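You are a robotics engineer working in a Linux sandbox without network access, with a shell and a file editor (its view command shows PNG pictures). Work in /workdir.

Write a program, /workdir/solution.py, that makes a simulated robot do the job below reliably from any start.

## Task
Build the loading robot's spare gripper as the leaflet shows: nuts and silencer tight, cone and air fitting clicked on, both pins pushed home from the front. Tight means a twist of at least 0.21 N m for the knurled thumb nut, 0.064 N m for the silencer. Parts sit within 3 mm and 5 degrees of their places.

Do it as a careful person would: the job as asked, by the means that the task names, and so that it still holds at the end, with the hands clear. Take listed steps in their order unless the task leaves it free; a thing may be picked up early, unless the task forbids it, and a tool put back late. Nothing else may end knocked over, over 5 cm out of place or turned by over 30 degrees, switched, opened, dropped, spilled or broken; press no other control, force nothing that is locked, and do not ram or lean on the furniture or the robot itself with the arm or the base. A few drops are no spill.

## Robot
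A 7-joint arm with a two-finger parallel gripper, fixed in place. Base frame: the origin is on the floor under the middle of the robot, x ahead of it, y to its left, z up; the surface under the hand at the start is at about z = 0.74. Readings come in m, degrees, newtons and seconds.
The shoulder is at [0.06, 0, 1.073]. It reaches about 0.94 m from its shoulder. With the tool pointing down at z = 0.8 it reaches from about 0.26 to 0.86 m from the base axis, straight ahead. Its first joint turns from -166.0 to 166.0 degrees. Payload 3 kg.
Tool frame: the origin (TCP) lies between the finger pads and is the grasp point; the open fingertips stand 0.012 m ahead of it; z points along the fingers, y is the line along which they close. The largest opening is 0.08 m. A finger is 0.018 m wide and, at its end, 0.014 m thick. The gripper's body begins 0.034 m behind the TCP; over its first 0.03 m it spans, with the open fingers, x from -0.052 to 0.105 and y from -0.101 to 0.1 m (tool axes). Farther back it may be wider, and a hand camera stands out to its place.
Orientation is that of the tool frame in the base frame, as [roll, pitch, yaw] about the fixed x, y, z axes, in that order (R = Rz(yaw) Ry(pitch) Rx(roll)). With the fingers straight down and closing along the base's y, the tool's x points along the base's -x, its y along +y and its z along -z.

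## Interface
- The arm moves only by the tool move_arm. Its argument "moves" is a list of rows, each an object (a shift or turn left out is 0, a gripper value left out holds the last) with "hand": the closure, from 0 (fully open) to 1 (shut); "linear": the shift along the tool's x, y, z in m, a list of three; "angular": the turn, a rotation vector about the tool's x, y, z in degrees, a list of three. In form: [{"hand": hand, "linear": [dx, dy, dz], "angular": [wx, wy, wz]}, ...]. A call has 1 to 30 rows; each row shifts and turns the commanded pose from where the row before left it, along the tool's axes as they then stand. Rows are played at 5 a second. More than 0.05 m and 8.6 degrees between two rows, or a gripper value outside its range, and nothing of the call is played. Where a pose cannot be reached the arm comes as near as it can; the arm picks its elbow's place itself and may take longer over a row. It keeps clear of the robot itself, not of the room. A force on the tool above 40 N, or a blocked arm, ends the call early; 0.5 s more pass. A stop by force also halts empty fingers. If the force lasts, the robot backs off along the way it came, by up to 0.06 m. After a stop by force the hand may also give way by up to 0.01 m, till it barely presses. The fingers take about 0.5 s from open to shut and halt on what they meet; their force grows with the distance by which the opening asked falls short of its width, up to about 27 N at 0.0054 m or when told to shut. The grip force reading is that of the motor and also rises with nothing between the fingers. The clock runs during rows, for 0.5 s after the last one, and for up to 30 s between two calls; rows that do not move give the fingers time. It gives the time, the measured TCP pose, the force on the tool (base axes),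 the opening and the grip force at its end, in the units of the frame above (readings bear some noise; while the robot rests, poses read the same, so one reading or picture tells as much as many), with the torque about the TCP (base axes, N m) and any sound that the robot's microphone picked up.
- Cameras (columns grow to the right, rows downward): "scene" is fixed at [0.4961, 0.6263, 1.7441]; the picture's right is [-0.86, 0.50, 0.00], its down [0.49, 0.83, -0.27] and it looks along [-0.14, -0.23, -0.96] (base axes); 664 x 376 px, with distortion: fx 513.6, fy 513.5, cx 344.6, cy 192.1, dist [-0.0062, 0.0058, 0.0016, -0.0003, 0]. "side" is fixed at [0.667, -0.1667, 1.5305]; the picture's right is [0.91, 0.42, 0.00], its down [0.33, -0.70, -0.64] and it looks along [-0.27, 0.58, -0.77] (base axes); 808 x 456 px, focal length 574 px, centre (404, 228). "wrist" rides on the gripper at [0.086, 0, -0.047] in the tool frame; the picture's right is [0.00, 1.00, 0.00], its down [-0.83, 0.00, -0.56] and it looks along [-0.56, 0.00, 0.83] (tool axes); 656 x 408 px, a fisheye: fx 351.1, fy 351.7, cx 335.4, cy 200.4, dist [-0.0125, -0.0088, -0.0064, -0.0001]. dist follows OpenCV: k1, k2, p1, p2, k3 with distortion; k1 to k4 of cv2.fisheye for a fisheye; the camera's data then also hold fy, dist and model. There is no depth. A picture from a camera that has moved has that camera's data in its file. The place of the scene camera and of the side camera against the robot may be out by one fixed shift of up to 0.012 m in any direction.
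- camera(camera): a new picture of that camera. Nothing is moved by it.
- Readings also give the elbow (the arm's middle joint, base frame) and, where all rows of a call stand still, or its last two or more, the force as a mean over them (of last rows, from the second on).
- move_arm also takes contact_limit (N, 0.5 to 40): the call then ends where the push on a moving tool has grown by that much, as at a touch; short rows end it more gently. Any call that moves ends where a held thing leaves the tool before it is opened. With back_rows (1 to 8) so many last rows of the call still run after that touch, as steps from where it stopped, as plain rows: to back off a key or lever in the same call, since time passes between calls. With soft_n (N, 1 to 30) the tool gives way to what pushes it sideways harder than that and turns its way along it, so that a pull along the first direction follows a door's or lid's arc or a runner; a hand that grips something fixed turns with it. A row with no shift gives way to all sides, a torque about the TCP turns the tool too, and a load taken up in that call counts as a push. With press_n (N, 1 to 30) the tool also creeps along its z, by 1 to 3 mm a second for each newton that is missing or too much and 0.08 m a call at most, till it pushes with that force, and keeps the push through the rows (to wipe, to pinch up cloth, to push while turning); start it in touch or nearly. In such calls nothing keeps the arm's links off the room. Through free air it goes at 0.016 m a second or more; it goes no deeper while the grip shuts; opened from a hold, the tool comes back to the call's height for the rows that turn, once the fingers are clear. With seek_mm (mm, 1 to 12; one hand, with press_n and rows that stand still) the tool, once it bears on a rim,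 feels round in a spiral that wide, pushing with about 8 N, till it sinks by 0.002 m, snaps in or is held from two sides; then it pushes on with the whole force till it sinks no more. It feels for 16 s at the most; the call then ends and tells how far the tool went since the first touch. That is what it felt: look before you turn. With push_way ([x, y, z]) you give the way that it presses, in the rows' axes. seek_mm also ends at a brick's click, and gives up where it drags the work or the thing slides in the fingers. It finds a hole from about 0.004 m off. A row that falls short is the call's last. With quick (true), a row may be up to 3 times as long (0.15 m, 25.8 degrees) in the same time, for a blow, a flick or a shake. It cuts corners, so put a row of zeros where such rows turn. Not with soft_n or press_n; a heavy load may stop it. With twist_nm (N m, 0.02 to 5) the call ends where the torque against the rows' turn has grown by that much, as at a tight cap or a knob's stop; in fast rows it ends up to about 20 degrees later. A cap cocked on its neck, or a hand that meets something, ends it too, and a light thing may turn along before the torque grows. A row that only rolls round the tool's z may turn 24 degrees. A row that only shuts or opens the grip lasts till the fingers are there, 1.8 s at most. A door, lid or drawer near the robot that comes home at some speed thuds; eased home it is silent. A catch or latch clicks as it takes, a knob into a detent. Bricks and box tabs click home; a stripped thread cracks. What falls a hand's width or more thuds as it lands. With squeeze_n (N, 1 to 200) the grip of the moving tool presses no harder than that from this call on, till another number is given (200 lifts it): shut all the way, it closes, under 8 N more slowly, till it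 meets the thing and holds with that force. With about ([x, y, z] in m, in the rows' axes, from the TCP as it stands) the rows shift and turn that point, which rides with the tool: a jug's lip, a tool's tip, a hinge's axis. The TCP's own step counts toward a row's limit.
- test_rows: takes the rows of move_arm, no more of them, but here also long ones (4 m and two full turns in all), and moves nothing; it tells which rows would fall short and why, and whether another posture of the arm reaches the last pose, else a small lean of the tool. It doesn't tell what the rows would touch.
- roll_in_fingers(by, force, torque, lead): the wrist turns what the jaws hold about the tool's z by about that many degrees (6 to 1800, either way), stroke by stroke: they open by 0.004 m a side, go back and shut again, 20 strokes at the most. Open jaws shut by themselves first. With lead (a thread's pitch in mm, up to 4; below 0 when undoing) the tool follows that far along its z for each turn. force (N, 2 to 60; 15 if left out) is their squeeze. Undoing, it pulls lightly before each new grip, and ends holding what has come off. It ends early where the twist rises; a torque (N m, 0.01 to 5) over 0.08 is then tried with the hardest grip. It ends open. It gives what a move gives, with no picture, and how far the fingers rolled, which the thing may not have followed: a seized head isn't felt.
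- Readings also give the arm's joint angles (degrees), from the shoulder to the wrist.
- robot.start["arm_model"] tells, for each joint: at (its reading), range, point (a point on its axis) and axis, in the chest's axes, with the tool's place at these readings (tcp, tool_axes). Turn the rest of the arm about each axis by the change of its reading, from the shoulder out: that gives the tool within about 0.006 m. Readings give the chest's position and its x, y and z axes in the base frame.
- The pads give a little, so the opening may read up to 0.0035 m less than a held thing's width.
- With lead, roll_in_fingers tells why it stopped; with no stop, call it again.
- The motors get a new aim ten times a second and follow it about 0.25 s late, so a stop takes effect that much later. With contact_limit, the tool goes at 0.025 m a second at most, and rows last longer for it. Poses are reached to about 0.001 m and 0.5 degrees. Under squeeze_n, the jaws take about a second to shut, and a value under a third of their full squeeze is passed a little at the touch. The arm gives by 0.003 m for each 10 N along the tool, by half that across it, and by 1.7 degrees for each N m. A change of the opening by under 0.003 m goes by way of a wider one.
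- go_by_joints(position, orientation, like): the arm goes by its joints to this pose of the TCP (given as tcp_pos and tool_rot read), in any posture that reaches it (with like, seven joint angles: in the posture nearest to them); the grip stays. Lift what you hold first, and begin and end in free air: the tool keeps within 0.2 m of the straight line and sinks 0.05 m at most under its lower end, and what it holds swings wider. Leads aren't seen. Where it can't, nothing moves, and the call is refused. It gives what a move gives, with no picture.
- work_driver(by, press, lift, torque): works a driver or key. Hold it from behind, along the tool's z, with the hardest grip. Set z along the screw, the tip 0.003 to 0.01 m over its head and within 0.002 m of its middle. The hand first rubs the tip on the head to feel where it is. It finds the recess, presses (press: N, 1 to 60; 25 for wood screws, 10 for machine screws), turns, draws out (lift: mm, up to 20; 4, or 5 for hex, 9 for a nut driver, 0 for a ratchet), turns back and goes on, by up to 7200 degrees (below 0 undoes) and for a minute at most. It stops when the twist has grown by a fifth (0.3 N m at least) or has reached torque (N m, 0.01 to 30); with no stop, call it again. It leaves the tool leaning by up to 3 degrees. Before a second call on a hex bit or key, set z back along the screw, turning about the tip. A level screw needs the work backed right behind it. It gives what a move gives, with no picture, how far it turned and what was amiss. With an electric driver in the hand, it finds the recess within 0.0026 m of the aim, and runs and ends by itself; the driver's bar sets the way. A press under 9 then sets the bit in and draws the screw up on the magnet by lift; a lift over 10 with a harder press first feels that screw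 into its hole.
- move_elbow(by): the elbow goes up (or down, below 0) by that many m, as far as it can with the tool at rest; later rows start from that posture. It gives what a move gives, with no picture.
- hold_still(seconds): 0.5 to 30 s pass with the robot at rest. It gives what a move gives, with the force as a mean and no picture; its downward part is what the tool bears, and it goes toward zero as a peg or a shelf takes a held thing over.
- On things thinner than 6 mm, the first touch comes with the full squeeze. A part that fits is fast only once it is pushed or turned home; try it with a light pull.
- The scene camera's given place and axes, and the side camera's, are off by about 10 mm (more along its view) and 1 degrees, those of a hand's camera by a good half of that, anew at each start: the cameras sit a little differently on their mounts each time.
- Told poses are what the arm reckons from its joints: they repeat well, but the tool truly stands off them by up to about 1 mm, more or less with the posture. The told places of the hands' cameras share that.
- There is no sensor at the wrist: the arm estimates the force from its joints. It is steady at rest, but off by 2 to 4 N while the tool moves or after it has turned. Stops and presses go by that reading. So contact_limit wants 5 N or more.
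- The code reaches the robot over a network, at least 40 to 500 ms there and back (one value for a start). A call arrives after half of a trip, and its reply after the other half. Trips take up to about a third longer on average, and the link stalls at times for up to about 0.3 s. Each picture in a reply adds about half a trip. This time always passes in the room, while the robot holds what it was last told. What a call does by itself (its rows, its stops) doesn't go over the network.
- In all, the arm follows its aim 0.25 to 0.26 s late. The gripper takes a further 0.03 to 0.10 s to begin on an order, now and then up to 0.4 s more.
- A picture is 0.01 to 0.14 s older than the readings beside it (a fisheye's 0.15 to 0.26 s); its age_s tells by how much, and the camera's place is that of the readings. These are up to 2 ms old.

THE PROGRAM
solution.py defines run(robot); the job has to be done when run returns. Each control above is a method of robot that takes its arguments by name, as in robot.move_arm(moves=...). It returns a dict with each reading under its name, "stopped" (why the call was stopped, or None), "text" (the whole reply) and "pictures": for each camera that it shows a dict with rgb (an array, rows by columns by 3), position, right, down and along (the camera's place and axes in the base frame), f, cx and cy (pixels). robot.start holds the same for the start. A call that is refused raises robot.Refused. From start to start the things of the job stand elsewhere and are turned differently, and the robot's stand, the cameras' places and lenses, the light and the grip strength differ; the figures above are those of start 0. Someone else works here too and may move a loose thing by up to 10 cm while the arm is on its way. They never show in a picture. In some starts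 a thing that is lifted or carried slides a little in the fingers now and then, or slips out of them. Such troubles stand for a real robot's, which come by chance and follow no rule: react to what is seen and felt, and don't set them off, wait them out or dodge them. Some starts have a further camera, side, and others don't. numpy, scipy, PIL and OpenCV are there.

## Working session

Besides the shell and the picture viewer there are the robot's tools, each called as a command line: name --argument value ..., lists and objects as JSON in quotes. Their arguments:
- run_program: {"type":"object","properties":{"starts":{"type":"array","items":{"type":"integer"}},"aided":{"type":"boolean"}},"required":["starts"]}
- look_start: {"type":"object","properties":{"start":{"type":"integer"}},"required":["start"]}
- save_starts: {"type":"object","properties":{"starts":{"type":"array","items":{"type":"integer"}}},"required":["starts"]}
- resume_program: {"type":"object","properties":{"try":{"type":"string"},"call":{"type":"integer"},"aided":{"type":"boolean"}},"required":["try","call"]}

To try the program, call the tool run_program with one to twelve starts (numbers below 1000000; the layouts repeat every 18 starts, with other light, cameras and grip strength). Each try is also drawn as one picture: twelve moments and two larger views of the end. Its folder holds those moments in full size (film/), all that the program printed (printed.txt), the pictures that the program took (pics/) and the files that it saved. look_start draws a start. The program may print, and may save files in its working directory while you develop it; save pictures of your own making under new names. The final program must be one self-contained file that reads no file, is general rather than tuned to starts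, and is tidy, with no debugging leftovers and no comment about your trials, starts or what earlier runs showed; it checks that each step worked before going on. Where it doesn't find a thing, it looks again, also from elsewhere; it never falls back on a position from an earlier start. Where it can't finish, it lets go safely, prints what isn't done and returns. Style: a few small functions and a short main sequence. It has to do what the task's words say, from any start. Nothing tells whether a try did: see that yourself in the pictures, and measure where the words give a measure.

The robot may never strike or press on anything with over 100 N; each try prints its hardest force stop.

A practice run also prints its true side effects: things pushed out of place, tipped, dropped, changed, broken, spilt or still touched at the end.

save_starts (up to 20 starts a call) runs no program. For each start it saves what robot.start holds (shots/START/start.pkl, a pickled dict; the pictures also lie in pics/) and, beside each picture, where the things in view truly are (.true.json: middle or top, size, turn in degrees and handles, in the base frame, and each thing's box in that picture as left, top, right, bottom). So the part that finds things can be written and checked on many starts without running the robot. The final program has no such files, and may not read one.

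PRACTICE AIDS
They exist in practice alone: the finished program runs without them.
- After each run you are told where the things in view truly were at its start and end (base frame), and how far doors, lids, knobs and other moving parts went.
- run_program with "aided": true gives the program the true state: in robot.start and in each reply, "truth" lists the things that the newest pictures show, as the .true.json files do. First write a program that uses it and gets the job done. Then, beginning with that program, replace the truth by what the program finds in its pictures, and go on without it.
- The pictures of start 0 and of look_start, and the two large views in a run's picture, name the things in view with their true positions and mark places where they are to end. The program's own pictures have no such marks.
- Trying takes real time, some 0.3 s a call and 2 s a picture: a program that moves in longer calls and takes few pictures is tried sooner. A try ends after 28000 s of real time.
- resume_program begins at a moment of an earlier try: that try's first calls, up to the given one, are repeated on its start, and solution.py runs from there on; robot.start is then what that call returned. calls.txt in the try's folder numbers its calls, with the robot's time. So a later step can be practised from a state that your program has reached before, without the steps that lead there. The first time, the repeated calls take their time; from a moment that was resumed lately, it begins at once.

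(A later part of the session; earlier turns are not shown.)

```bash
cd /workdir && cat src/a_geom.py src/b_parts.py src/d_arm.py
```

```text
"""Builds the spare gripper as its leaflet shows. Lengths are in mm and angles in degrees.

The wrist camera finds the base and the parts by laying their shapes on its pictures. Each step of the leaflet then
fetches a part, feels it into its place, makes it fast, and looks whether it is there; see build() at the end.
"""
import contextlib
import copy
import functools
import itertools
from collections import Counter, namedtuple

import cv2
import numpy as np
from scipy.ndimage import maximum_filter1d
from scipy.optimize import least_squares
from scipy.spatial import ConvexHull, cKDTree
from scipy.spatial.transform import Rotation

X, Y, Z = np.eye(3)
COLOURS = ('', 'blue', 'red', 'brass', 'bronze', 'orange', 'black', 'grey', 'white', 'cream', 'paper')


class Trouble(Exception):
    """A step that did not work."""


# ---------------------------------------------------------------- poses

def shift(x=0.0, y=0.0, z=0.0):
    T = np.eye(4)
    T[:3, 3] = x, y, z
    return T


def turn(x=0.0, y=0.0, z=0.0):
    T = np.eye(4)
    T[:3, :3] = Rotation.from_rotvec([x, y, z], degrees=True).as_matrix()
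    return T


def frame(axes, origin):
    T = shift(*origin)
    T[:3, :3] = axes
    return T


def nudge(v):
    """The pose given by three shifts and a rotation vector."""
    return shift(*v[:3]) @ turn(*v[3:6])


def gap(A, B):
    """The shifts and rotation vector that lead from A to B, in A's axes."""
    T = np.linalg.inv(A) @ B
    return np.r_[T[:3, 3], Rotation.from_matrix(T[:3, :3]).as_rotvec(degrees=True)]


def carry(T, points):
    return np.asarray(points, float) @ T[:3, :3].T + T[:3, 3]


def unit(v):
    return v / np.maximum(np.linalg.norm(v, axis=-1, keepdims=True), 1e-9)


def heading(v):
    return np.degrees(np.arctan2(v[1], v[0]))


def wrap(angle, period=360.0):
    return (angle + period / 2) % period - period / 2


inv = np.linalg.inv
norm = np.linalg.norm


# ---------------------------------------------------------------- shapes

class Solid:
    """A convex body of one colour, with points along its edges."""

    def __init__(self, colour, corners):
        self.colour, self.corners = colour, np.asarray(corners, float)
        hull = ConvexHull(self.corners)
        self.planes = np.unique(hull.equations.round(5), axis=0)
        normal, rows = hull.equations[:, :3], []
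        for f, k in itertools.product(range(len(normal)), range(3)):
            g = hull.neighbors[f, k]
            if g > f and normal[f] @ normal[g] < 0.9999:
                a, b = self.corners[np.delete(hull.simplices[f], k)]
                n = max(1, round(norm(b - a) / 2.5))
                rows += [np.r_[a + (b - a) * (i + 0.5) / n, unit(b - a), normal[f], normal[g]] for i in range(n)]
        self.edges = np.reshape(rows, (-1, 4, 3))
        self.faces, self.volume = self.corners[hull.simplices], hull.volume

    def skin(self, cell):
        """Points all over the surface."""
        points = []
        for a, b, c in self.faces:
            u, v = np.meshgrid(*[np.linspace(0, 1, int(norm(p - a) / cell) + 2) for p in (b, c)])
            points.append(a + np.outer(u[u + v <= 1], b - a) + np.outer(v[u + v <= 1], c - a))
        points = np.vstack(points)
        return points[np.unique((points / cell).round(), axis=0, return_index=True)[1]]

    def distance(self, points):
        return (points @ self.planes[:, :3].T + self.planes[:, 3]).max(-1)

    def clearance(self, points, far):
        """How near the nearest of the points comes, up to far."""
        close = ((points > self.corners.min(0) - far) & (points < self.corners.max(0) + far)).all(1)
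        return self.distance(points[close]).min(initial=far)

    def crossing(self, points, eye, margin=-0.05):
        """At what share of the way from each point to the eye this body is left behind; 0 if it is not in the way."""
        outside = points @ self.planes[:, :3].T + self.planes[:, 3] - margin
        rate = (eye - points) @ self.planes[:, :3].T
        t = -outside / np.where(abs(rate) < 1e-9, 1e-9, rate)
        enter, leave = np.where(rate < 0, t, 0).max(1), np.where(rate >= 0, t, 1).min(1)
        return leave * (enter < leave)


def circle(radius, z=0.0, n=32):
    a = np.arange(n) * 2 * np.pi / n
    return np.c_[radius * np.cos(a), radius * np.sin(a), np.full(n, z)]


def lathe(colour, *profile, at=np.eye(4)):
    """A turned body from (radius, height) pairs."""
    return Solid(colour, carry(at, np.vstack([circle(r, z) for r, z in profile])))


def block(colour, xs, ys, zs):
    return Solid(colour, list(itertools.product(xs, ys, zs)))


def rim(radius, at):
    """Edge points of a circle on a flat face, such as the mouth of a hole."""
    out = circle(1.0, n=int(np.clip(radius * 3, 16, 48)))
    up = np.tile(at[:3, 2], (len(out), 1))
    return np.stack([carry(at, out * radius), np.cross(up, out @ at[:3, :3].T), up, np.zeros_like(up)], 1)


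def seam(a, b, normal):
    """Edge points of a straight line on a flat face."""
    a, b = np.array(a, float), np.array(b, float)
    return np.array([[point, unit(b - a), normal, 0 * normal] for point in np.linspace(a, b, round(norm(b - a)))])


def mass_of(solids):
    return np.average([s.corners.mean(0) for s in solids], 0, [s.volume for s in solids])


class Shape:
    """A part, as convex bodies and the rims of its holes. One can see into a bore from the top."""

    def __init__(self, solids, rims=(), bore=0):
        self.solids, self.bore = solids, bore
        self.edges = np.concatenate([s.edges for s in solids] + list(rims))
        colours = [COLOURS.index(s.colour) for s in solids for _ in s.edges]
        self.colours = np.pad(colours, (0, len(self.edges) - len(colours)))
        self.corners = np.vstack([s.corners for s in solids])
        self.skin = np.vstack([s.skin(np.clip(np.ptp(s.corners, axis=0).max() / 30, 1.5, 8)) for s in solids])
        self.mass, self.volume = mass_of(solids), sum(s.volume for s in solids)
        self.middle = (self.corners.min(0) + self.corners.max(0)) / 2

    def hides(self, points, eye):
        hidden = np.any([s.crossing(points, eye) for s in self.solids], axis=0)
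        if self.bore:
            mouth = points + (eye - points) * (self.corners[:, 2].max() - points[:, 2:]) / (eye[2] - points[:, 2:])
            hidden &= np.maximum(norm(mouth[:, :2], axis=1), norm(points[:, :2], axis=1)) > self.bore - 1
        return hidden

    def seen_from(self, eye):
        """The edge points that the eye sees: which they are, and whether each lies on the outline."""
        point, _, a, b = self.edges.transpose(1, 0, 2)
        sight = unit(eye - point)
        fa, fb = (a * sight).sum(1), (b * sight).sum(1)
        flat = self.colours == 0
        outline = ((fa > 0) != (fb > 0)) & ~flat
        crease = (fa > 0.25) & (flat | (fb > 0.25) & ((a * b).sum(1) < 0.5))
        index = np.flatnonzero(outline | crease)
        index = index[~self.hides(point[index], eye)]
        return index, outline[index]


# ---------------------------------------------------------------- the kit
# A part goes in along its -z. The base's origin is under its boss, on its top face; its front is -y.

def chamfered(colour, x, y, *profile):
    """A bar from its half widths and (inset, height) pairs."""
    return Solid(colour, [(sx * (x - by), sy * (y - by), z) for sx in SIDES for sy in SIDES for by, z in profile])


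SIDES = (-1, 1)
BENCH = -32.0
PORT_X, PORT_Y, STUD_X, POCKET_X = 60.0, -54.0, 80.0, 31.0

BASE = Shape(
    [block('grey', (-96, 96), (-72, 36), (-22, 0)), block('grey', (-113.5, 113.5), (-79.5, 48.5), (BENCH, -22)),
     lathe('grey', (18.4, 0), (18.4, 14.5), (15.5, 17.5))]
    + [lathe('grey', (7, 0), (7, 67), at=shift(s * STUD_X)) for s in SIDES]
    + [lathe('grey', (3.9, 67), (3.9, 88.8), (2.5, 90.3), at=shift(s * STUD_X)) for s in SIDES],
    [rim(r, shift(s * PORT_X, PORT_Y)) for s in SIDES for r in (4.3, 9.1, 12.0)])
PLATE = block('white', (-96, 96), (-72, 36), (-1, 0.1))

SHAPES = {
    'fitting': Shape([lathe('brass', (3, 0), (3.9, 1.5), (3.9, 8.8)), lathe('brass', (7.9, 8.8), (7.9, 15.2)),
                      lathe('black', (7.4, 15.2), (7.4, 31.2)), lathe('blue', (8.5, 31.2), (8.5, 35.6))],
                     [rim(2.8, shift(z=35.6))]),
    'silencer': Shape([lathe('brass', (3, 0), (3.9, 1.5), (3.9, 8.8)), lathe('brass', (8.5, 8.8), (8.5, 20.8)),
                       lathe('bronze', (7.4, 20.8), (6, 37), (4, 39))]),
    'collar': Shape([lathe('black', (25.3, 0), (25.3, 8))], [rim(19, shift(z=8)), rim(19, turn(x=180))]),
    'barrel': Shape([lathe('blue', (23.4, 0), (23.4, 58))], [rim(19, shift(z=58)), rim(19, turn(x=180))], bore=19),
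    'piston': Shape([lathe('grey', (18.4, 0), (18.4, 14)), lathe('grey', (5.7, 14), (5.7, 110), (3.7, 112))]),
    'spring': Shape([lathe('red', (10.2, 0.8), (10.2, 31.2))]),
    'head': Shape([block('orange', (-96.2, 96.2), (-22, 22), (0, 13.7))]
                  + [block('orange', (s * 18.5, s * 43.6), (-22, 22), (13.7, 36)) for s in SIDES],
                  [rim(9.4, shift(z=13.7))] + [rim(4.7, shift(s * STUD_X, 0, 13.7)) for s in SIDES]
                  + [rim(3.6, shift(s * POCKET_X, t * 22, 25) @ turn(x=-90 * t)) for s in SIDES for t in SIDES]),
    'nut': Shape([lathe('brass', (9, 0), (9, 7.2)), lathe('brass', (14.1, 7.2), (14.1, 20.6))],
                 [rim(4.3, shift(z=20.6)), rim(4.3, turn(x=180))]),
    'bush': Shape([lathe('brass', (8.8, 0), (8.8, 12)), lathe('brass', (12.3, 12), (12.3, 37.4))],
                  [rim(6, shift(z=37.4)), rim(6, turn(x=180))]),
    'cone': Shape([lathe('black', (12, 0), (12, 17.7), (5.4, 27.6))]),
    'jaw': Shape([chamfered('grey', 5.9, 11.9, (1, 0), (0, 2), (0, 22.2)),
                  chamfered('grey', 4, 16, (0, 22.2), (0, 81.3), (1.5, 84.2))],
                 [rim(3.5, shift(0, t * 11.9, 11) @ turn(x=-90 * t)) for t in SIDES]),
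    'pin': Shape([lathe('grey', (1, 0), (2.9, 4.9), (2.9, 47.9)), lathe('red', (7.5, 47.9), (7.5, 74.4))]),
    'pad': Shape([block('black', (-8.4, 8.4), (-20.4, 20.4), (0, 33.8))]),
    'stand': Shape([block('cream', (-105, 105), (-31.7, 31.7), (0, 4))]
                   + [block('cream', (x - 12, x + 12), (-18, 18), (4, 20)) for x in (-80, -20)]
                   + [lathe('cream', (10.5, 4), (10.5, 15.8), at=shift(x)) for x in (35, 85)]),
    'rack': Shape([block('cream', (-55, 55), (-40, 40), (0, 8))]
                  + [block('cream', (s * 22, s * 38), (19, 28), (8, 13)) for s in SIDES]
                  + [block('cream', (x - 1.5, x + 1.5), (-30, -16), (8, 10.5)) for x in (-37.5, -22.5, 22.5, 37.5)]),
    'leaflet': Shape([Solid('paper', [(sx * 210, y + 0.55 * up, 0.835 * up)
                                      for sx in SIDES for y in (0, 3) for up in (0, 300)])]),
    'base': Shape(BASE.solids + [PLATE]),
}
KIT = dict(fitting=1, silencer=1, collar=1, barrel=1, piston=1, spring=1, head=1, nut=2, bush=1, cone=1,
           jaw=2, pin=2, pad=2)
FLAT_SIDED = ('head', 'jaw', 'pad')
EITHER_END_UP = ('collar', 'barrel', 'spring')


class Thing:
    def __init__(self, kind, pose, score=1.0):
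        self.kind, self.shape, self.pose, self.score = kind, SHAPES[kind], pose, score

    @property
    def middle(self):
        return carry(self.pose, self.shape.middle)

    def overlaps(self, other):
        points = carry(inv(other.pose) @ self.pose, self.shape.skin[::3])
        return np.mean(np.min([solid.distance(points) for solid in other.shape.solids], axis=0) < 1) > 0.15


# ---------------------------------------------------------------- the arm

DOWN = turn(y=180)
CAMERA = shift(85.85, 0, -47.35) @ turn(y=-34.2) @ turn(z=90)
SHOULDER = np.array([60.0, 0.0, 1073.0])
BENCH_GUESS = 740.0
FULL_OPENING = 80.0
EMPTY = 3.5  # an opening under which the fingers hold nothing
GIVE = 0.33  # how far the arm yields to each newton


def finger_corners(opening, margin=0.0):
    """The corners of the convex pieces of both fingers, in the tool's frame."""
    sections = ((12, 9, 0, 11), (-12, 9, 0, 15), (-36, 11, 2, 27))
    return [np.array([(sx * (x + margin), side * (opening / 2 + y), z + margin) for z, x, inner, outer in piece
                      for sx in SIDES for y in (inner - margin, outer + margin)])
            for side in SIDES for piece in (sections[:2], sections[1:])]


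def hand_at(point, yaw, tilt=0.0):
    """The tool at a point, fingers down, its camera facing yaw; tilt swings the fingers that way."""
    return shift(*point) @ turn(z=yaw) @ turn(y=-tilt) @ DOWN


def looking_at(point, distance, yaw, tilt=0.0):
    T = hand_at(point, yaw, tilt)
    return shift(*(point - carry(T @ CAMERA, [0, 0, distance]))) @ T


def raised(T, z):
    return shift(z=max(z - T[2, 3], 0)) @ T


def bearing(point):
    return heading(point - SHOULDER)


def out_at(azimuth, radius, z):
    return carry(shift(*SHOULDER[:2]) @ turn(z=azimuth), [radius, 0, z])


def within(point, nearest, farthest):
    """The point, moved toward or away from the robot into a ring round it."""
    return out_at(bearing(point), np.clip(norm((point - SHOULDER)[:2]), nearest, farthest), point[2])


def wrist_roll(T):
    """How far the hand is turned from the middle of the last joint's range."""
    return wrap(heading((T[1, 1] - T[0, 0], -T[1, 0] - T[0, 1])) - bearing(T[:3, 3]) - 45)


def yaw_of(T):
    return wrist_roll(T) + bearing(T[:3, 3]) + 45


def between(A, B, step, swing):
    """Poses on the straight way from A to B, turning the way round that the wrist allows."""
    ends = [np.r_[T[:3, 3], yaw_of(T), gap(turn(z=yaw_of(T)), T @ DOWN)[3:]] for T in (A, B)]
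    way = ends[1] - ends[0]
    n = max(1, int(np.ceil(max(norm(way[:3]) / step, norm(way[3:]) / swing))))
    return [shift(*v[:3]) @ turn(z=v[3]) @ turn(*v[4:]) @ DOWN for v in np.linspace(*ends, n + 1)[1:]]


def rows_through(start, targets, step=48.0, swing=8.2):
    poses = [start]
    for target in targets:
        poses += between(poses[-1], target, step, swing)
    gaps = [gap(A, B) for A, B in zip(poses, poses[1:])]
    return [{'linear': (g[:3] / 1000).tolist(), 'angular': g[3:].tolist()} for g in gaps]


class Arm:
    """Moves the tool by absolute poses and keeps the latest readings."""

    def __init__(self, robot):
        self.robot, self.mount, self.mat = robot, np.eye(4), np.array([120.0, 135.0, 115.0])
        self.sounds = ''
        self.read(robot.start)

    def read(self, reply):
        """Takes in a reply; True if its call ran to the end."""
        self.pose = frame(Rotation.from_euler('xyz', reply['tool_rot'], degrees=True).as_matrix(),
                          np.array(reply['tcp_pos']) * 1000)
        self.opening, self.joints = reply['gripper_width'] * 1000, reply['joint angles']
        self.holds = reply['grip_force'] > 10 and self.opening > EMPTY
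        self.force = np.array(reply.get('mean force', reply['wrist_force']))
        self.sounds += ''.join(line for line in reply.get('text', '').split('\n') if line.startswith('heard'))
        return not reply.get('stopped')

    def play(self, rows, **options):
        """False if something ended the rows early."""
        return all(self.read(self.robot.move_arm(moves=rows[first:first + 30], **options))
                   for first in range(0, len(rows), 30))

    def move(self, *targets, step=48.0, rest=1, **options):
        """Goes through the targets; False if it did not get to the last one."""
        done = self.play(rows_through(self.pose, targets, step) + [{}] * rest, **options)
        return done and abs(gap(self.pose, targets[-1])).max() < 8

    def roll(self, angle, **options):
        """Turns the tool about its own z."""
        count = int(abs(angle) // 23) + 1
        return self.play([{'angular': [0, 0, angle / count]}] * count, **options)

    def feel(self, *targets, step=2.0):
        """Goes slowly through the targets; False if it touched something on the way."""
        return self.move(*targets, step=step, contact_limit=6 if step < 3 else 8)

    def press(self, way, force, *targets, **options):
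        """Pushes along a way in the base frame, through the targets if any, and then eases off."""
        rows = rows_through(self.pose, targets) or [{}] * 7
        self.play(rows, press_n=force, push_way=(way @ self.pose[:3, :3]).round(4).tolist(), **options)
        self.move(shift(*way * min(self.force @ way, 0) * GIVE) @ self.pose)

    def settle(self, target):
        """Takes out what the last move left of the way to the target."""
        for _ in range(2):
            if abs(target - self.pose)[:3, 3].max() > 0.6 or abs(gap(self.pose, target)[3:]).max() > 0.5:
                self.move(target)

    def resists_pull(self):
        """Whether what the fingers hold stays down under a light pull; if it does, the pull is taken off again."""
        before = self.pose[2, 3]
        self.move(shift(z=4) @ self.pose, step=2, rest=2)
        resists = self.pose[2, 3] - before < 2.2
        if resists:
            self.move(shift(z=-4) @ self.pose, step=2)
        return resists

    def straighten(self, target):
        """If the elbow has strayed sideways, brings it back on a way high over the bench toward the target."""
        if abs(self.joints[2]) > 22:
            azimuth, height = bearing(target[:3, 3]), BENCH_GUESS + 340
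            self.move(raised(self.pose, height))
            pose = hand_at(out_at(azimuth, 480, height), yaw_of(target))
            angles = Rotation.from_matrix(pose[:3, :3]).as_euler('xyz', degrees=True)
            with contextlib.suppress(self.robot.Refused):
                self.read(self.robot.go_by_joints(position=(pose[:3, 3] / 1000).tolist(), orientation=angles.tolist(),
                                                  like=[azimuth, -10, 0, 131, 0, 59, -45 - wrist_roll(pose)]))

    def travel(self, target, height):
        """Up to the height, across and down to the target."""
        self.straighten(target)
        if not self.move(raised(self.pose, height), raised(target, height), target):
            raise Trouble('the arm did not get to where it was sent')

    def reaches(self, *targets):
        try:
            reply = self.robot.test_rows(moves=rows_through(self.pose, targets, 400.0, 45.0))
        except self.robot.Refused:
            return False
        return 'would fall short: row' not in reply['text']

    def grip(self, opening, squeeze=200):
        """Sets the fingers' opening; False if a force stopped them."""
        return self.play([{'hand': float(np.clip(1 - opening / FULL_OPENING, 0, 1))}], squeeze_n=squeeze)

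    def view(self, picture, opening):
        return View(picture, opening, self.mount, self.mat)

    def look(self):
        view = self.view(self.robot.camera(camera='wrist')['pictures']['wrist'], self.opening)
        self.pose = view.told @ inv(CAMERA)
        return view
```

```bash
cd /workdir && cat src/g_steps.py src/h_plan.py src/i_cell.py
```

```text
# ---------------------------------------------------------------- the leaflet

# Over its seat, a part begins to go in at depth, is past all rims at snug, and gets to short by a plain push.
Step = namedtuple('Step', 'kind seat depth snug short')
STEPS = [Step('fitting', shift(-PORT_X, PORT_Y, -8.8), 9, 6, 0),
         Step('silencer', shift(PORT_X, PORT_Y, -8.8), 9, 6, 3.3),
         Step('collar', shift(z=0.3), 17.5, 6, 0),
         Step('barrel', shift(z=8.3), 9.5, 3.5, 0),
         Step('piston', shift(z=16.3), 50, 10, 0),
         Step('spring', shift(z=30.3), 98, 52, 42),
         Step('head', shift(z=67.3), 61, 8, 0),
         *[Step('nut', shift(s * STUD_X, 0, 81.3), 9, 8.8, 7.3) for s in SIDES],
         Step('bush', shift(z=69.3), 59, 6, 0),
         Step('cone', shift(z=114.3), 14, 6, 0),
         *[Step('jaw', shift(s * POCKET_X, 0, 81.1), 22, 8, 0) for s in SIDES],
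         *[Step('pin', shift(s * POCKET_X, 25.2, 92.3) @ turn(x=90), 48, 6, 0) for s in SIDES],
         *[Step('pad', shift(s * POCKET_X, 0, 136.3), 30, 8, 0) for s in SIDES]]
CLICKING = ('fitting', 'cone')

# The TCP's height on the seated part, the squeeze (N) at which the fingers slip on it, and the twist (N m) to feel.
Thread = namedtuple('Thread', 'height squeeze twist')
THREADS = {'silencer': Thread(28.5, 20, 0.1), 'nut': Thread(22, 30, 0.25)}
PITCH = 1.25


# ---------------------------------------------------------------- choosing a grip

FINGER = Solid('', [(sx * x, y, z) for sx in SIDES
                    for z, x, ys in ((12.2, 9.2, (0, 14)), (-34, 11, (0, 27))) for y in ys])
BODY = [Solid('', [(sx * x, sy * 102, z) for sx in SIDES for sy in SIDES for z, x in ((-34, 19), (-108, 32))]),
        block('', (-53, -20), (-17, 17), (-84, -45)),
        Solid('', [(x, sy * 14, z) for sy in SIDES for x, z in ((74, -62), (96, -48), (110, -70), (88, -84))]),
        Solid('', [(x, sy * 6, z) for sy in SIDES for x, z in ((20, -93), (20, -104), (80, -68), (84, -79))]),
        Solid('', np.vstack([circle(r, z, 12) for r, z in ((46, -108), (94, -112), (94, -150))])),
        Solid('', np.vstack([circle(62, z, 12) for z in (-150, -280)]))]
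FOREARM = Solid('', [(x + u, y, v) for x, y in ((0, -70), (0, 150), (-250, -70), (-250, 110))
                     for u, v, _ in circle(66, n=12)])
HAND_SKIN = np.vstack([solid.skin(20) for solid in BODY] + finger_corners(FULL_OPENING) + finger_corners(0))
FOREARM_SKIN = FOREARM.skin(25)

# For each part: its width for fingers that close along its x and along its y, and the heights on it at which the
# TCP may lie. A part that stands upright is taken at the first of them.
GRIPS = {
    'fitting': [(None, 15.8, (24, 27, 20, 16, 12, 8, 5, 3))],
    'silencer': [(None, 17, (24, 22, 18, 14, 10, 6))],
    'collar': [(None, 50.6, (14, 4))],
    'barrel': [(None, 46.8, (46, 30))],
    'piston': [(None, 11.8, (99, 55, 42, 29))],
    'spring': [(None, 20.4, (30, 24, 16))],
    'head': [(25.1, 44, (33, 26))],
    'nut': [(None, 28.6, (20, 14))],
    'bush': [(None, 24.6, (34, 29, 22))],
    'cone': [(None, 24, (14, 9))],
    'jaw': [(8, 32, (73, 60, 46, 33)), (11.8, 23.8, (11,))],
    'pin': [(None, 15, (66, 71, 60, 54)), (None, 5.8, (36, 28, 20))],
    'pad': [(16.8, 40.8, (27, 17))],
}
SLACK = 9.0
TILTS = range(-180, 180, 5)
LEVERAGE = 7.5e5  # the volume times lever arm up to which a lying part does not swing in the fingers

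Plan = namedtuple('Plan', 'cost hand held width end')


def lean(T):
    """How far the fingers point away from straight down."""
    return np.degrees(np.arccos(np.clip(-T[2, 2], -1, 1)))


def forearm_at(T):
    """Roughly where the forearm ends with the tool at T: x runs along it, y along the wrist's hinge."""
    flange = carry(T, [0, 0, -210])
    out = flange - SHOULDER
    span = norm(out) - 75
    slope = np.arcsin(out[2] / norm(out)) - np.arccos(np.clip((span ** 2 + 48200) / (786 * span), -1, 1)) - 0.21
    along = np.r_[np.cos(slope) * unit(out[:2]), np.sin(slope)]
    hinge = unit(np.cross(along, T[:3, 2]))
    return frame(np.c_[along, hinge, np.cross(along, hinge)], flange + 88 * np.cross(hinge, T[:3, 2]))


def alike(kind, pose):
    """The poses in which a part is just the same, turned about its axis."""
    if kind in FLAT_SIDED:
        return [pose, pose @ turn(z=180)]
    return [pose @ turn(z=heading(pose[2, :2]) + angle) for angle in range(0, 360, 15)]


def near(points, T):
    """The points that a hand at T may meet, thinned out beyond the fingers' reach."""
    distance = norm(points[:, :2] - T[:2, 3], axis=1)
    return np.vstack([points[distance < 75], points[(distance >= 75) & (distance < 330)][::3]])


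def crowding(T, width, obstacles, floor, own=np.zeros((0, 3))):
    """A cost that grows as the hand at T, open by SLACK or shut on a width, comes near to things.

    It is infinite where the hand would touch them. The points of own may lie between the fingers.
    """
    points = carry(inv(T), obstacles)
    out = abs(points[:, 1]) - width / 2
    by_fingers = FINGER.clearance(np.c_[points[:, 0], out - np.clip(out, 0, SLACK / 2), points[:, 2]], 15)
    if by_fingers < 1.2 or fingertip_height(T, width) < floor + 1.9:
        return np.inf
    points = np.vstack([points[points[:, 2] < -10], carry(inv(T), own)])
    by_body = min(min(solid.clearance(points, 25), carry(T, solid.corners)[:, 2].min() - floor) for solid in BODY)
    by_body = min(by_body, FOREARM.clearance(carry(inv(forearm_at(T)), obstacles[obstacles[:, 2] > T[2, 3]]), 25))
    return 6 * np.exp(-by_fingers / 3) + 10 * np.exp(-by_body / 7) if by_body > 3 else np.inf


def leaning(T):
    return 3 * (lean(T) > 4) + (lean(T) / 30) ** 2 if lean(T) < 62 else np.inf


def strain(T):
    """A cost for leaning, for poses near the ends of the arm's range, and for a wrist that is bent backward."""
    (along, *_, wrist), roll = forearm_at(T)[:3].T, wrist_roll(T)
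    span, bend = norm(wrist - SHOULDER), unit(np.cross(np.cross(Z, wrist - SHOULDER), along)) @ T[:3, 2]
    if abs(roll) > 145 or span > 712 or bend < -0.35:
        return np.inf
    return leaning(T) + norm([(roll + 25) / 130, max(span - 660, 255 - span, 0) / 20, min(bend, 0) / 0.08]) ** 2


def fingertip_height(T, width):
    return carry(T, FINGER.corners * [1, 0, 1])[:, 2].min() - abs(T[2, 1]) * (width / 2 + 18)


def holds(thing):
    """The ways for the fingers to close on a thing, as (cost, hand in the thing's frame, skew, width).

    With a skew (a sideways lean and a yaw), the fingers come askew to a thing and turn it to suit them.
    """
    shape, flat, first = thing.shape, thing.kind in FLAT_SIDED, GRIPS[thing.kind][0][2][0]
    skews = [(0, 0), (0, -15), (0, 15), (-15, 0), (15, 0)][:5 if flat else 1 if stands(thing) else 3]
    for *widths, heights in GRIPS[thing.kind]:
        balanced = [z for z in heights if abs(z - shape.mass[2]) * shape.volume < LEVERAGE] or heights
        heights = [z for z in heights if z == first] if thing.pose[2, 2] > 0.97 else balanced
        for z, yaw, tilt, skew in itertools.product(heights, range(0, 360 if flat else 1, 90), TILTS, skews):
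            width, x = widths[yaw % 180 == 0], (POCKET_X if yaw % 180 else 27) * (thing.kind == 'head')
            if width and (stands(thing) or not (any(skew) and tilt % 15)):
                awkward = (25 if stands(thing) else 8) * any(skew) + 12 * (x == POCKET_X)
                yield abs(z - first) / 8 + awkward, hand_at((x, 0, z), yaw, tilt), skew, width


def way_out(T):
    """The most upward direction in which the fingers at T slide off what is between them."""
    return unit(Z - T[2, 1] * T[:3, 1])


def best_grip(thing, hands, skew, width, obstacles, floor):
    """The cheapest of some hand poses on a thing, each raised as far as need be: (cost, pose, the same unskewed)."""
    best, own, upright = (np.inf, None, None), carry(thing.pose, thing.shape.skin[::3]), thing.pose[2, 2] > 0.97
    for T in sorted(hands, key=strain):
        askew = turn(*(skew[0] * np.cross(T[:3, 1], Z) + skew[1] * Z) @ T[:3, :3])
        up, bite = way_out(T), (carry(T, FINGER.corners * [1, 0, 1]) - T[:3, 3]) @ -way_out(T)
        least, bite = (floor + 2 - fingertip_height(T, width)) / up[2], bite.max()
        for lift in np.arange(4 if upright else bite - 2.5, max(least, 0) - 0.1, -1.0):
            square = shift(*lift * up) @ T
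            cost = strain(square @ askew) + (lift / 3 if upright else 12 * np.exp((lift - bite + 2) / 2.5))
            cost += crowding(square @ askew, width, obstacles, floor, own)
            if np.isinf(cost) or upright and cost > best[0] + 1.4:
                break
            best = min(best, (cost, square @ askew, square), key=lambda option: option[0])
    return best


def best_end(held, width, ends, depth, obstacles, floor):
    """The cheapest of the end poses for a held part that comes to it from depth away along its z: (cost, end)."""
    best = np.inf, None
    for end in sorted(ends, key=lambda end: strain(end @ inv(held))):
        cost = strain(end @ inv(held))
        for by in (0, depth / 2):
            if cost < best[0]:
                cost += crowding(end @ shift(z=by) @ inv(held), width, obstacles, floor) / 2
        best = min(best, (cost, end), key=lambda option: option[0])
    return best


def plans(thing, ends, depth, obstacles, floor):
    """Ways to grip a thing and to bring it to one of the end poses, the cheapest first."""
    here, there, poses = near(obstacles, thing.pose), near(obstacles, ends[0]), np.array(alike(thing.kind, thing.pose))
    options, found = [], []
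    for extra, hand, skew, width in holds(thing):
        hands = [T for T in poses @ hand if T[2, 2] < -0.55 and (abs(T[2, 1]) < 0.12 or thing.kind in FLAT_SIDED)]
        if hands:
            last = min(np.array(ends) @ inv(thing.pose) @ hands[0], key=lambda T: T[2, 2])
            options.append((extra + leaning(hands[0]) + leaning(last), extra, hands, skew, width))
    for least, extra, hands, skew, width in sorted(options, key=lambda option: option[0]) + [(np.inf,) * 5]:
        found.sort(key=lambda plan: plan.cost)
        while found and found[0].cost <= least + 2:
            yield found.pop(0)
        if np.isinf(least):
            return
        cost, hand, square = best_grip(thing, hands, skew, width, here, floor)
        if np.isfinite(cost):
            held = inv(square) @ thing.pose
            more, end = best_end(held, width, ends, depth, there, floor)
            found += [Plan(extra + cost + more, hand, held, width, end)] * bool(np.isfinite(more))


# ---------------------------------------------------------------- the bench

# Where in the base's frame to look for what stands round it, and for the parts.
FIXTURES = {'stand': ((180, 350), (0, 150)), 'rack': ((140, 300), (-200, -50)), 'leaflet': ((-200, 200), (80, 340))}
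WORKPLACE = (-480, 460), (-270, 330)
SAG = 12.0  # the room left under a load in case it slides in the fingers


def relief(points, cell=5.0, margin=25.0):
    """A function that gives the height of the highest of the points within margin of a place."""
    low = points[:, :2].min(0) - 2 * margin
    heights = np.zeros(((points[:, :2].max(0) + 2 * margin - low) / cell).astype(int), np.float32)
    np.maximum.at(heights, tuple(((points[:, :2] - low) / cell).astype(int).T), points[:, 2])
    heights = cv2.dilate(heights, cv2.getStructuringElement(cv2.MORPH_ELLIPSE, (int(2 * margin / cell) + 1,) * 2))
    return lambda at: heights[tuple(np.clip(((at[:, :2] - low) / cell).astype(int), 0, np.array(heights.shape) - 1).T)]


class Cell:
    """What is known of the bench: the base and what stands round it, the loose parts and the built ones."""

    def __init__(self, arm):
        rough = search_base(arm)
        views = circle_base(arm, rough)
        for pose in overview(rough):
            arm.travel(pose, rough[2, 3] + 200)
            views.append(arm.look())
        self.arm, (self.base, arm.mount) = arm, calibrate(views, rough)
        arm.mat = mat_colour([arm.view(view.picture, view.opening) for view in views], self.base)
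        views = [arm.view(view.picture, view.opening) for view in views]
        self.floor = self.base[2, 3] + BENCH
        self.built, self.loose, self.load, self.lost_at = [Thing('base', self.base)], [], None, None
        self.fixtures = [find_fixture(views[5:], kind, self.base, *where) for kind, where in FIXTURES.items()]
        self.asides = itertools.cycle((-100, 50, 100, -50, 0))
        self.take_stock(views, *WORKPLACE)

    def missing(self):
        return Counter(KIT) - Counter(thing.kind for thing in self.built + self.loose)

    def take_stock(self, views, xs, ys, strict=None, strays=()):
        """Looks for the missing parts in a rectangle of the base's frame; of the strict kind, only clear ones count."""
        points = grid(self.base @ shift(z=BENCH), xs, ys, 3.0)
        found = resting_parts(views, self.missing(), points, self.built[:1] + self.fixtures)
        parts = choose([*found, *strays], self.missing(), self.built + self.loose)
        self.loose += [part for part in parts if part.kind != strict or part.score > 0.66]

    def room(self):
        """Points all through the room in which a part may have come to rest."""
        spots = grid(self.base @ shift(z=BENCH), *WORKPLACE, 3.5).reshape(-1, 3)
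        top = np.maximum(relief(self.obstacles(but=self.fixtures[-1]))(spots) - self.floor, 0) + 45
        return np.vstack([spots[top > z] + z * Z for z in np.arange(2, 250, 3.5)])

    def search(self, kind):
        """Looks round where a part was last lost; while one of a kind is missing, all over the bench and the base."""
        views = []
        if self.lost_at is not None:
            (x, y, _), self.lost_at = carry(inv(self.base), self.lost_at), None
            for dx, dy in ((-90, 20), (0, -130), (90, 20)):
                views.append(self.look_from(overlook(self.base, x + dx, min(y + dy, 30), -12)))
            self.take_stock(views, (x - 150, x + 150), (y - 150, y + 150), strict=kind)
        if self.missing()[kind]:
            views += [self.look_from(pose) for pose in overview(self.base, next(self.asides))]
            self.take_stock(views, *WORKPLACE, strict=kind)
        if self.missing()[kind]:
            views += [self.look_from(pose) for pose in all_round(self.base, next(self.asides) / 5)]
            strays = stray_parts(views, kind, self.room(), self.fixtures + self.built + self.loose)
            self.take_stock(views, *WORKPLACE, strays=strays)

    def forget(self, thing):
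        self.loose, self.lost_at = [other for other in self.loose if other is not thing], thing.middle

    def look(self):
        view = self.arm.look()
        view.blank_plate(self.base)
        return view

    def look_from(self, pose):
        """Takes a picture from a pose, and forgets the loose parts that have gone from their places."""
        self.arm.straighten(pose)
        self.go(pose)
        view = self.look()
        for thing in filter(view.lacks, self.loose):
            self.forget(thing)
        return view

    def obstacles(self, but=None):
        things = [thing for thing in self.fixtures + self.built + self.loose if thing is not but]
        return np.vstack([carry(thing.pose, thing.shape.skin) for thing in things])

    def go(self, target):
        """Takes the hand over all that is in the way to the target, or to as near over it as is safely clear."""
        arm, height_at = self.arm, relief(self.obstacles())
        hand = HAND_SKIN
        if self.load:
            hand = np.vstack([hand, carry(shift(z=SAG) @ self.load.held, self.load.shape.skin[::5])])
        way = [frame(T[:3, :3], within(T[:3, 3], 310, np.inf)) for T in between(arm.pose, target, 30.0, 8.0)[:-1]]
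        way, needs = [arm.pose] + way + [target], []
        for T in way:
            points = np.vstack([carry(T, hand), carry(forearm_at(T), FOREARM_SKIN)])
            needs.append(T[2, 3] + 12 + max(np.maximum(height_at(points), self.floor) - points[:, 2]))
        needs = maximum_filter1d(needs, 3)
        if self.load is None:
            needs[:-1] = np.maximum(needs[:-1], self.floor + 135)
        heights = np.minimum(np.maximum.accumulate(needs), np.maximum.accumulate(needs[::-1])[::-1])
        way = [raised(T, z) for T, z in zip(way, heights)]
        done = arm.move(way[0], *way)
        self.check_load()
        if not done:
            raise Trouble('the arm did not get to where it was sent')

    def check_load(self):
        if self.load and self.arm.opening < EMPTY:
            kind, self.load, self.lost_at = self.load.kind, None, self.arm.pose[:3, 3]
            self.arm.grip(EMPTY + 1)
            raise Trouble(f'the {kind} slipped out of the fingers')

    def free_spots(self, thing):
        """A few places on the bench with room round them, not far from a thing."""
        spots = grid(self.base @ shift(z=BENCH), (-360, 380), (-200, 110), 15.0).reshape(-1, 3)
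        room = cKDTree(self.obstacles(thing)[:, :2]).query(spots[:, :2])[0]
        awkward = np.maximum(abs(norm((spots - SHOULDER)[:, :2], axis=1) - 500) - 130, 0)
        merit = np.minimum(room, 85) - 0.05 * norm(spots - thing.middle, axis=1) - 0.3 * awkward
        for _ in range(4):
            yield spots[merit.argmax()]
            merit[norm(spots - spots[merit.argmax()], axis=1) < 90] = -np.inf
```

```bash
cd /workdir && cat src/j_handle.py src/k_build.py
```

```text
# ---------------------------------------------------------------- handling a part

class Load:
    """A part in the fingers; held is its pose in the tool's frame."""

    def __init__(self, kind, held, width):
        self.kind, self.shape, self.held, self.width = kind, SHAPES[kind], held, width

    def hand_for(self, pose):
        return pose @ inv(self.held)


def ends_of(cell, step, thing):
    """The poses to which a thing may be brought for a step.

    A silencer rests with its top lowest, and the hand cannot lean far enough to bring it quite upright at once.
    """
    askew = turn(*np.cross(thing.pose[2, :3], Z) * 7 * (thing.kind == 'silencer'))
    return [end @ askew for end in alike(step.kind, cell.base @ step.seat @ shift(z=step.short))]


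def plan_for(cell, thing, ends, depth):
    """The cheapest plan that the arm can carry out, or None."""
    for plan in itertools.islice(plans(thing, ends, depth, cell.obstacles(thing), cell.floor), 6):
        last, height = plan.end @ inv(plan.held), cell.floor + 180
        over = raised(plan.hand, height)
        if cell.arm.reaches(over, plan.hand, over, raised(last, height), last):
            return plan


def moved_to(thing, spot, yaw):
    """The pose of a thing that is turned about the vertical and set on a spot of the bench."""
    pose = turn(z=yaw) @ shift(*-thing.middle) @ thing.pose
    return shift(*spot - Z * carry(pose, thing.shape.corners)[:, 2].min()) @ pose


def likely_plan(cell, thing, step, but):
    """The cheapest plan for a step, without asking the arm; of endless cost if there is none."""
    options = plans(thing, ends_of(cell, step, thing), step.depth - step.short, cell.obstacles(but), cell.floor)
    return next(options, Plan(np.inf, hand_at(thing.middle, bearing(thing.middle)), None, None, None))


def better_poses(cell, thing, step):
    """Sets of poses on the bench from which a part can be taken for its step; if it is top down, level ones."""
    upright, level = rests(thing.kind)[0], min(rests(thing.kind), key=lambda pose: abs(pose[2, 2]))
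    top_down = thing.pose[2, 2] < -0.5
    for spot, rest in itertools.product(cell.free_spots(thing), [level] if top_down else [thing.pose, upright]):
        poses = [moved_to(Thing(thing.kind, rest), spot, yaw) for yaw in range(0, 360, 30)]
        costs = np.array([likely_plan(cell, Thing(thing.kind, pose), step, thing).cost for pose in poses])
        if top_down or np.isfinite(costs).any():
            best = itertools.compress(poses, costs <= costs.min() + 2)
            yield [end for pose in best for end in alike(thing.kind, pose)]


def detour(cell, thing, step):
    """A plan to set a part down in a better pose, as low over the bench as the fingers allow."""
    for ends in better_poses(cell, thing, step):
        for over in (1, 5, 10):
            plan = plan_for(cell, thing, shift(z=over) @ ends, 0)
            if plan:
                return plan
    raise Trouble(f'the fingers cannot get at the {thing.kind}')


def look_closely(cell, thing, hand, least):
    """Looks at a loose part from over where the hand is to take it and updates its pose; False if it seems gone."""
    view = cell.look_from(hand_at(within(hand[:3, 3], 310, 765) + 55 * Z, yaw_of(hand)))
    view = view.among(cell.loose + cell.built, thing.middle)
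    fits = [at_rest([view], guess, cell.floor) for guess in (thing, closer([view], thing, 6))]
    seen = max(fits, key=lambda fitted: fitted.score)
    thing.pose, moved = seen.pose, norm(seen.middle - thing.middle)
    return seen.score > (least if moved < 2.5 else max(least, 0.55))


def locate(cell, step):
    """The loose part that is easiest to take for a step, freshly looked at. In doubt, it is searched for anew."""
    for _ in range(4):
        older = list(cell.loose)
        cell.search(step.kind)
        options = [(likely_plan(cell, thing, step, thing), thing) for thing in cell.loose if thing.kind == step.kind]
        if options:
            plan, thing = min(options, key=lambda option: option[0].cost)
            if not look_closely(cell, thing, plan.hand, 0.6 if thing in older else 0.35):
                cell.forget(thing)
            if cell.lost_at is None:
                return thing
    raise Trouble(f'the {step.kind} is not to be found')


def approach(cell, thing, plan):
    """Brings the open fingers down round a part, which from then on is no longer sure to be where it was."""
    arm, over = cell.arm, shift(*25 * way_out(thing.pose @ inv(plan.held))) @ plan.hand
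    if abs(gap(arm.pose, over)[3:]).max() > 3 or norm((arm.pose - over)[:2, 3]) > 6:
        cell.go(over)
    cell.forget(thing)
    arm.grip(plan.width + SLACK)
    arm.move(raised(over, arm.pose[2, 3]))
    if arm.feel(over, plan.hand, step=5):
        arm.settle(plan.hand)
    elif arm.pose[2, 3] - plan.hand[2, 3] < 4:
        arm.move(shift(z=2) @ arm.pose)
    else:
        raise Trouble(f'the fingers met something over the {thing.kind}')


def grasp(cell, thing, plan):
    arm = cell.arm
    approach(cell, thing, plan)
    for _ in range(2):
        off = gap(arm.pose, plan.hand) * [1, 0, 1, 0, 1, 0]
        if arm.grip(0) and arm.move(arm.pose) and -4 < arm.opening - plan.width < 1.8:
            cell.load, cell.lost_at = Load(thing.kind, nudge(off) @ plan.held, plan.width), None
            return
        arm.grip(plan.width + SLACK)
        arm.move(shift(z=1.5) @ arm.pose)
    raise Trouble(f'the fingers did not close on the {thing.kind}')


def slid(view, hand, load):
    """Fits of a load that may have slid or tipped a little in the fingers."""
    axis = (hand @ load.held)[:3, 2]
    slides = [by * axis for by in (0, -5, 5, -10, 10, -15, -20)] + [-by * Z for by in (5, 10) if axis[2] < 0.9]
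    for slide, pitch in itertools.product(slides, (0, -8, 8)):
        guess = Thing(load.kind, shift(*slide) @ hand @ turn(y=pitch) @ load.held)
        seen = refined([view], guess, hand, [1.5, 0.2, 2, 0.3, 4, 0.3], by_colour=0.25)
        yield Thing(load.kind, seen.pose, seen.score - 0.004 * (norm(slide) + abs(pitch)) - 0.04 * slide.any())


def swung(view, hand, load):
    """Fits of a load that may have swung far round between the fingers."""
    for pitch, x, z in itertools.product(range(-90, 91, 10), (-4, 0, 4), (-4, 0, 4, 9)):
        guess = Thing(load.kind, hand @ shift(x, 0, z) @ turn(y=pitch) @ load.held)
        seen = refined([view], guess, hand, [2, 0.5, 2, 2, 5, 2], by_colour=0.25)
        yield Thing(load.kind, seen.pose, seen.score - 0.12)


def regard(cell):
    """Looks how the load sits in the fingers now; False if it cannot be made out."""
    view, hand, load = cell.look(), cell.arm.pose, cell.load
    best = max(slid(view, hand, load), key=lambda thing: thing.score)
    if best.score < 0.6:
        best = max(best, *swung(view, hand, load), key=lambda thing: thing.score)
    if best.score > 0.33:
        load.held = inv(hand) @ best.pose
    return best.score > 0.42


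def has_swung(cell, pose):
    """Whether the load has swung well out of the turn of a pose."""
    return norm(gap(cell.arm.pose @ cell.load.held, pose)[3:]) > 12


def bring(cell, pose):
    """Lifts the load out of where it stands and carries it to over a pose."""
    cell.arm.move(shift(z=20) @ cell.arm.pose, step=10)
    cell.check_load()
    cell.go(cell.load.hand_for(pose))


def release(cell, way):
    """Opens the fingers and draws them off the load along a way."""
    arm, load = cell.arm, cell.load
    arm.grip(load.width + (6 if load.kind == 'nut' else SLACK))
    cell.load, clear = None, shift(*way * 28) @ arm.pose
    if not arm.move(clear, step=10):
        arm.move(clear, step=10)


def set_down(cell, pose):
    """Puts the load on the bench in a pose, or as it hangs if it has swung, to be searched for there."""
    arm, load = cell.arm, cell.load
    bring(cell, shift(z=20) @ pose)
    regard(cell)
    if has_swung(cell, pose):
        pose = moved_to(Thing(load.kind, arm.pose @ load.held), np.r_[pose[:2, 3], cell.floor + 1], 0)
    arm.move(raised(load.hand_for(pose), arm.pose[2, 3]))
    if not arm.feel(load.hand_for(pose), step=4):
        arm.move(shift(z=1.5) @ arm.pose)
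    cell.check_load()
    cell.lost_at = pose[:3, 3]
    release(cell, Z)


def fetch(cell, step):
    """Takes up the part for a step, by way of another place if need be. Returns the pose that it is to get to."""
    for _ in range(4):
        thing = locate(cell, step)
        plan = plan_for(cell, thing, ends_of(cell, step, thing), step.depth - step.short)
        if plan:
            grasp(cell, thing, plan)
            return plan.end @ shift(z=-step.short)
        plan = detour(cell, thing, step)
        grasp(cell, thing, plan)
        set_down(cell, plan.end)
    raise Trouble(f'the {step.kind} cannot be turned upright')


# ---------------------------------------------------------------- fitting a part

def way_left(cell, seat):
    """How far the load still is from its seat."""
    cell.check_load()
    return (inv(seat) @ cell.arm.pose @ cell.load.held)[2, 3]


def push_home(cell, step, seat):
    """Pushes the load on toward its seat, feeling round where it bears on a rim; False if it stays stuck."""
    arm = cell.arm
    for _ in range(3):
        if way_left(cell, seat) > step.short - 2:
            arm.feel(shift(*seat[:3, 2] * (step.short - 3 - way_left(cell, seat))) @ arm.pose)
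        if way_left(cell, seat) < step.snug:
            return True
        arm.press(-seat[:3, 2], 10, seek_mm=3)
    return way_left(cell, seat) < step.snug + 1


def aim(cell, step, seat):
    """Looks at the load over its seat and, if it has swung, leans the hand to suit. Returns the seat, maybe turned."""
    load, ends = cell.load, alike(step.kind, cell.base @ step.seat @ shift(z=step.short))
    for _ in range(3):
        if not regard(cell):
            break
        if not has_swung(cell, seat):
            return seat
        end = best_end(load.held, load.width, ends, step.depth - step.short, cell.obstacles(), cell.floor)[1]
        if end is None:
            break
        seat = end @ shift(z=-step.short)
        cell.go(load.hand_for(seat @ shift(z=step.depth + 8)))
    raise Trouble(f'the {step.kind} has swung too far in the fingers')


def insert(cell, step, seat):
    """Carries the load to the mouth of its place and puts it in. Returns the seat, as it is turned."""
    arm, load, out = cell.arm, cell.load, shift(z=step.depth + 8)
    bring(cell, seat @ out)
    for _ in range(3):
        seat = aim(cell, step, seat)
        hand = load.hand_for(seat @ out)
        arm.move(raised(hand, arm.pose[2, 3]), hand, step=15)
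        arm.settle(hand)
        if push_home(cell, step, seat):
            return seat
        arm.move(shift(*seat[:3, 2] * (step.depth + 8 - way_left(cell, seat))) @ arm.pose, step=8)
    raise Trouble(f'the {step.kind} does not go into its place')


def click(cell, seat):
    """Presses the load in; False if it neither clicks nor holds."""
    cell.arm.press(-seat[:3, 2], 15)
    if 'snap' not in cell.arm.sounds:
        cell.arm.press(-seat[:3, 2], 24)
    return 'snap' in cell.arm.sounds or cell.arm.resists_pull()


def swing(cell, step):
    """The hand's pose on a seated screw part from which it has the most room to turn clockwise, and by how much."""
    seat, width = cell.base @ step.seat, GRIPS[step.kind][0][1]
    point, obstacles = carry(seat, [0, 0, THREADS[step.kind].height]), near(cell.obstacles(), seat)
    hands = [hand_at(point, bearing(point) + 45 + roll) for roll in range(135, -136, -5)]
    runs = itertools.groupby(hands, lambda T: crowding(T, width, obstacles, cell.floor) < 7)
    best = max((list(run) for free, run in runs if free), key=len, default=[])
    if len(best) < 6:
        raise Trouble(f'there is no room to turn the {step.kind}')
    return best[0], 5 * (len(best) - 1)


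def start_thread(cell, step, angle):
    """Turns the load into its thread under a light push, and tries with a light pull whether it has caught."""
    arm = cell.arm
    for _ in range(3):
        start, axis = arm.pose, shift(*(arm.pose @ cell.load.held)[:3, 3])
        arm.press(-Z, 5, axis @ turn(z=-angle) @ inv(axis) @ start)
        if arm.resists_pull():
            return
        arm.move(shift(z=4) @ start)
        cell.check_load()
        arm.press(-Z, 10, seek_mm=3)
    arm.move(shift(z=step.depth + 5) @ arm.pose, step=8)
    raise Trouble(f'the thread of the {step.kind} does not catch')


def stroke(cell, thread, first, angle, **limit):
    """Takes a new grip on a screw part with the hand at first, and turns it on. Returns how far the hand turned."""
    arm = cell.arm
    arm.grip(cell.load.width + 6)
    arm.roll(wrist_roll(arm.pose) - wrist_roll(first))
    arm.move(first)
    if not arm.grip(0, thread.squeeze):
        arm.grip(0, thread.squeeze)
    cell.check_load()
    arm.roll(angle, **limit)
    return wrist_roll(first) - wrist_roll(arm.pose)


def screw(cell, step, seat):
    """Screws the load down till the fingers slip on it; False if they then do not feel the twist twice."""
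    thread, (first, angle) = THREADS[step.kind], swing(cell, step)
    left = step.short if way_left(cell, seat) > step.short - 2 else max(way_left(cell, seat), 0) + 0.5
    start_thread(cell, step, min(angle, wrist_roll(cell.arm.pose) - wrist_roll(first) + angle))
    while left > -0.8 * PITCH:
        left -= PITCH * max(stroke(cell, thread, shift(z=max(left, 0)) @ first, angle), 10) / 360
    stops = (int(stroke(cell, thread, first, angle, twist_nm=thread.twist) < angle - 5) for _ in range(6))
    return 2 in itertools.accumulate(stops)


def fasten(cell, step, seat):
    """Makes the inserted load fast in the way that it needs; False if that is still to do."""
    if step.kind in THREADS:
        return lean(cell.arm.pose) < 8 and screw(cell, step, seat)
    if step.kind in CLICKING:
        return click(cell, seat)
    if step.kind != 'spring':
        cell.arm.press(-seat[:3, 2], 13)
    return True


def inspect(cell, step, aside):
    """Looks at a step's place from the front, or from aside of that.

    Returns how far the part stands off its seat, or None if it is not there. The spring is only looked for.
    """
    seat, sunk = cell.base @ step.seat, step.kind == 'spring'
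    top = carry(seat, [0, 0, SHAPES[step.kind].corners[:, 2].max() - 10])
    view = cell.look_from(looking_at(top, 140, heading(cell.base[:3, 1]) + aside, 0 if sunk else 20))
    view = view.among(cell.built, top)
    seen = [refined([view], Thing(step.kind, seat @ shift(z=by)), seat, [0.7, 0.7, 2, 0.7, 0.7, 0.7], (4, 2.5, 1.5))
            for by in np.arange(0, step.depth + 3, 4.0)]
    best = max(seen, key=lambda thing: thing.score + 0.08 * (thing is seen[0]))
    if best.score > 0.35:
        return 0 if sunk else (inv(seat) @ best.pose)[2, 3]


def take_hold(cell, step, proud):
    """Grips a part that stands in its place but is not home yet, and pushes it on. Returns its seat."""
    thing = Thing(step.kind, cell.base @ step.seat @ shift(z=proud))
    plan = plan_for(cell, thing, ends_of(cell, step, thing), 0)
    if plan is None:
        raise Trouble(f'the fingers cannot get at the {step.kind} in its place')
    if step.kind in THREADS:
        hand = shift(z=proud) @ swing(cell, step)[0]
        plan = plan._replace(hand=hand, held=inv(hand) @ thing.pose)
    grasp(cell, thing, plan)
    push_home(cell, step, cell.base @ step.seat)
    return cell.base @ step.seat


def let_go(cell, step):
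    """Leaves the load, if there is one, in its place if it has got there, and else on the bench."""
    cell.check_load()
    if cell.load:
        seat, thing = cell.base @ step.seat, Thing(step.kind, cell.arm.pose @ cell.load.held)
        *aside, left = (inv(seat) @ thing.pose)[:3, 3]
        if norm(aside) < 10 and left < step.depth:
            release(cell, seat[:3, 2])
        else:
            set_down(cell, moved_to(thing, next(cell.free_spots(thing)) + Z, 0))


def put_in(cell, step):
    """Fetches the part for a step and inserts it. Returns its seat."""
    seat = fetch(cell, step)
    if step.kind in THREADS and lean(cell.load.hand_for(seat)) < 8:
        seat = seat @ turn(z=wrist_roll(swing(cell, step)[0]) - wrist_roll(cell.load.hand_for(seat)))
    return insert(cell, step, seat)


def build(cell, step):
    """Does one step of the leaflet, over again till it is seen to have worked."""
    cell.arm.sounds, fast = '', step.kind not in CLICKING + tuple(THREADS)
    for attempt in range(10):
        try:
            let_go(cell, step)
            proud = inspect(cell, step, (-25, 0, 25)[attempt % 3]) if attempt else None
            if fast and proud is not None and proud < (1.5 if step.kind in THREADS else 2.3):
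                cell.built.append(Thing(step.kind, cell.base @ step.seat))
                return
            fast = fasten(cell, step, put_in(cell, step) if proud is None else take_hold(cell, step, proud))
        except (Trouble, cell.arm.robot.Refused) as trouble:
            print(f'Trying again: {trouble}.')
    let_go(cell, step)
    raise Trouble(f'the {step.kind} is not in its place')


def withdraw(arm):
    """Takes the hand clear; what it may still hold is first lowered till it bears."""
    if arm.holds:
        arm.feel(shift(z=BENCH_GUESS - arm.pose[2, 3]) @ arm.pose, step=4)
    arm.grip(arm.opening + SLACK)
    arm.move(raised(arm.pose, BENCH_GUESS + 300))


def run(robot):
    arm, to_do = Arm(robot), list(STEPS)
    try:
        cell = Cell(arm)
        while to_do:
            build(cell, to_do[0])
            to_do.pop(0)
        print('The gripper is built.')
    except (Trouble, robot.Refused) as trouble:
        print(f'Stopped: {trouble}. Not fitted: {", ".join(step.kind for step in to_do)}.')
    withdraw(arm)
```

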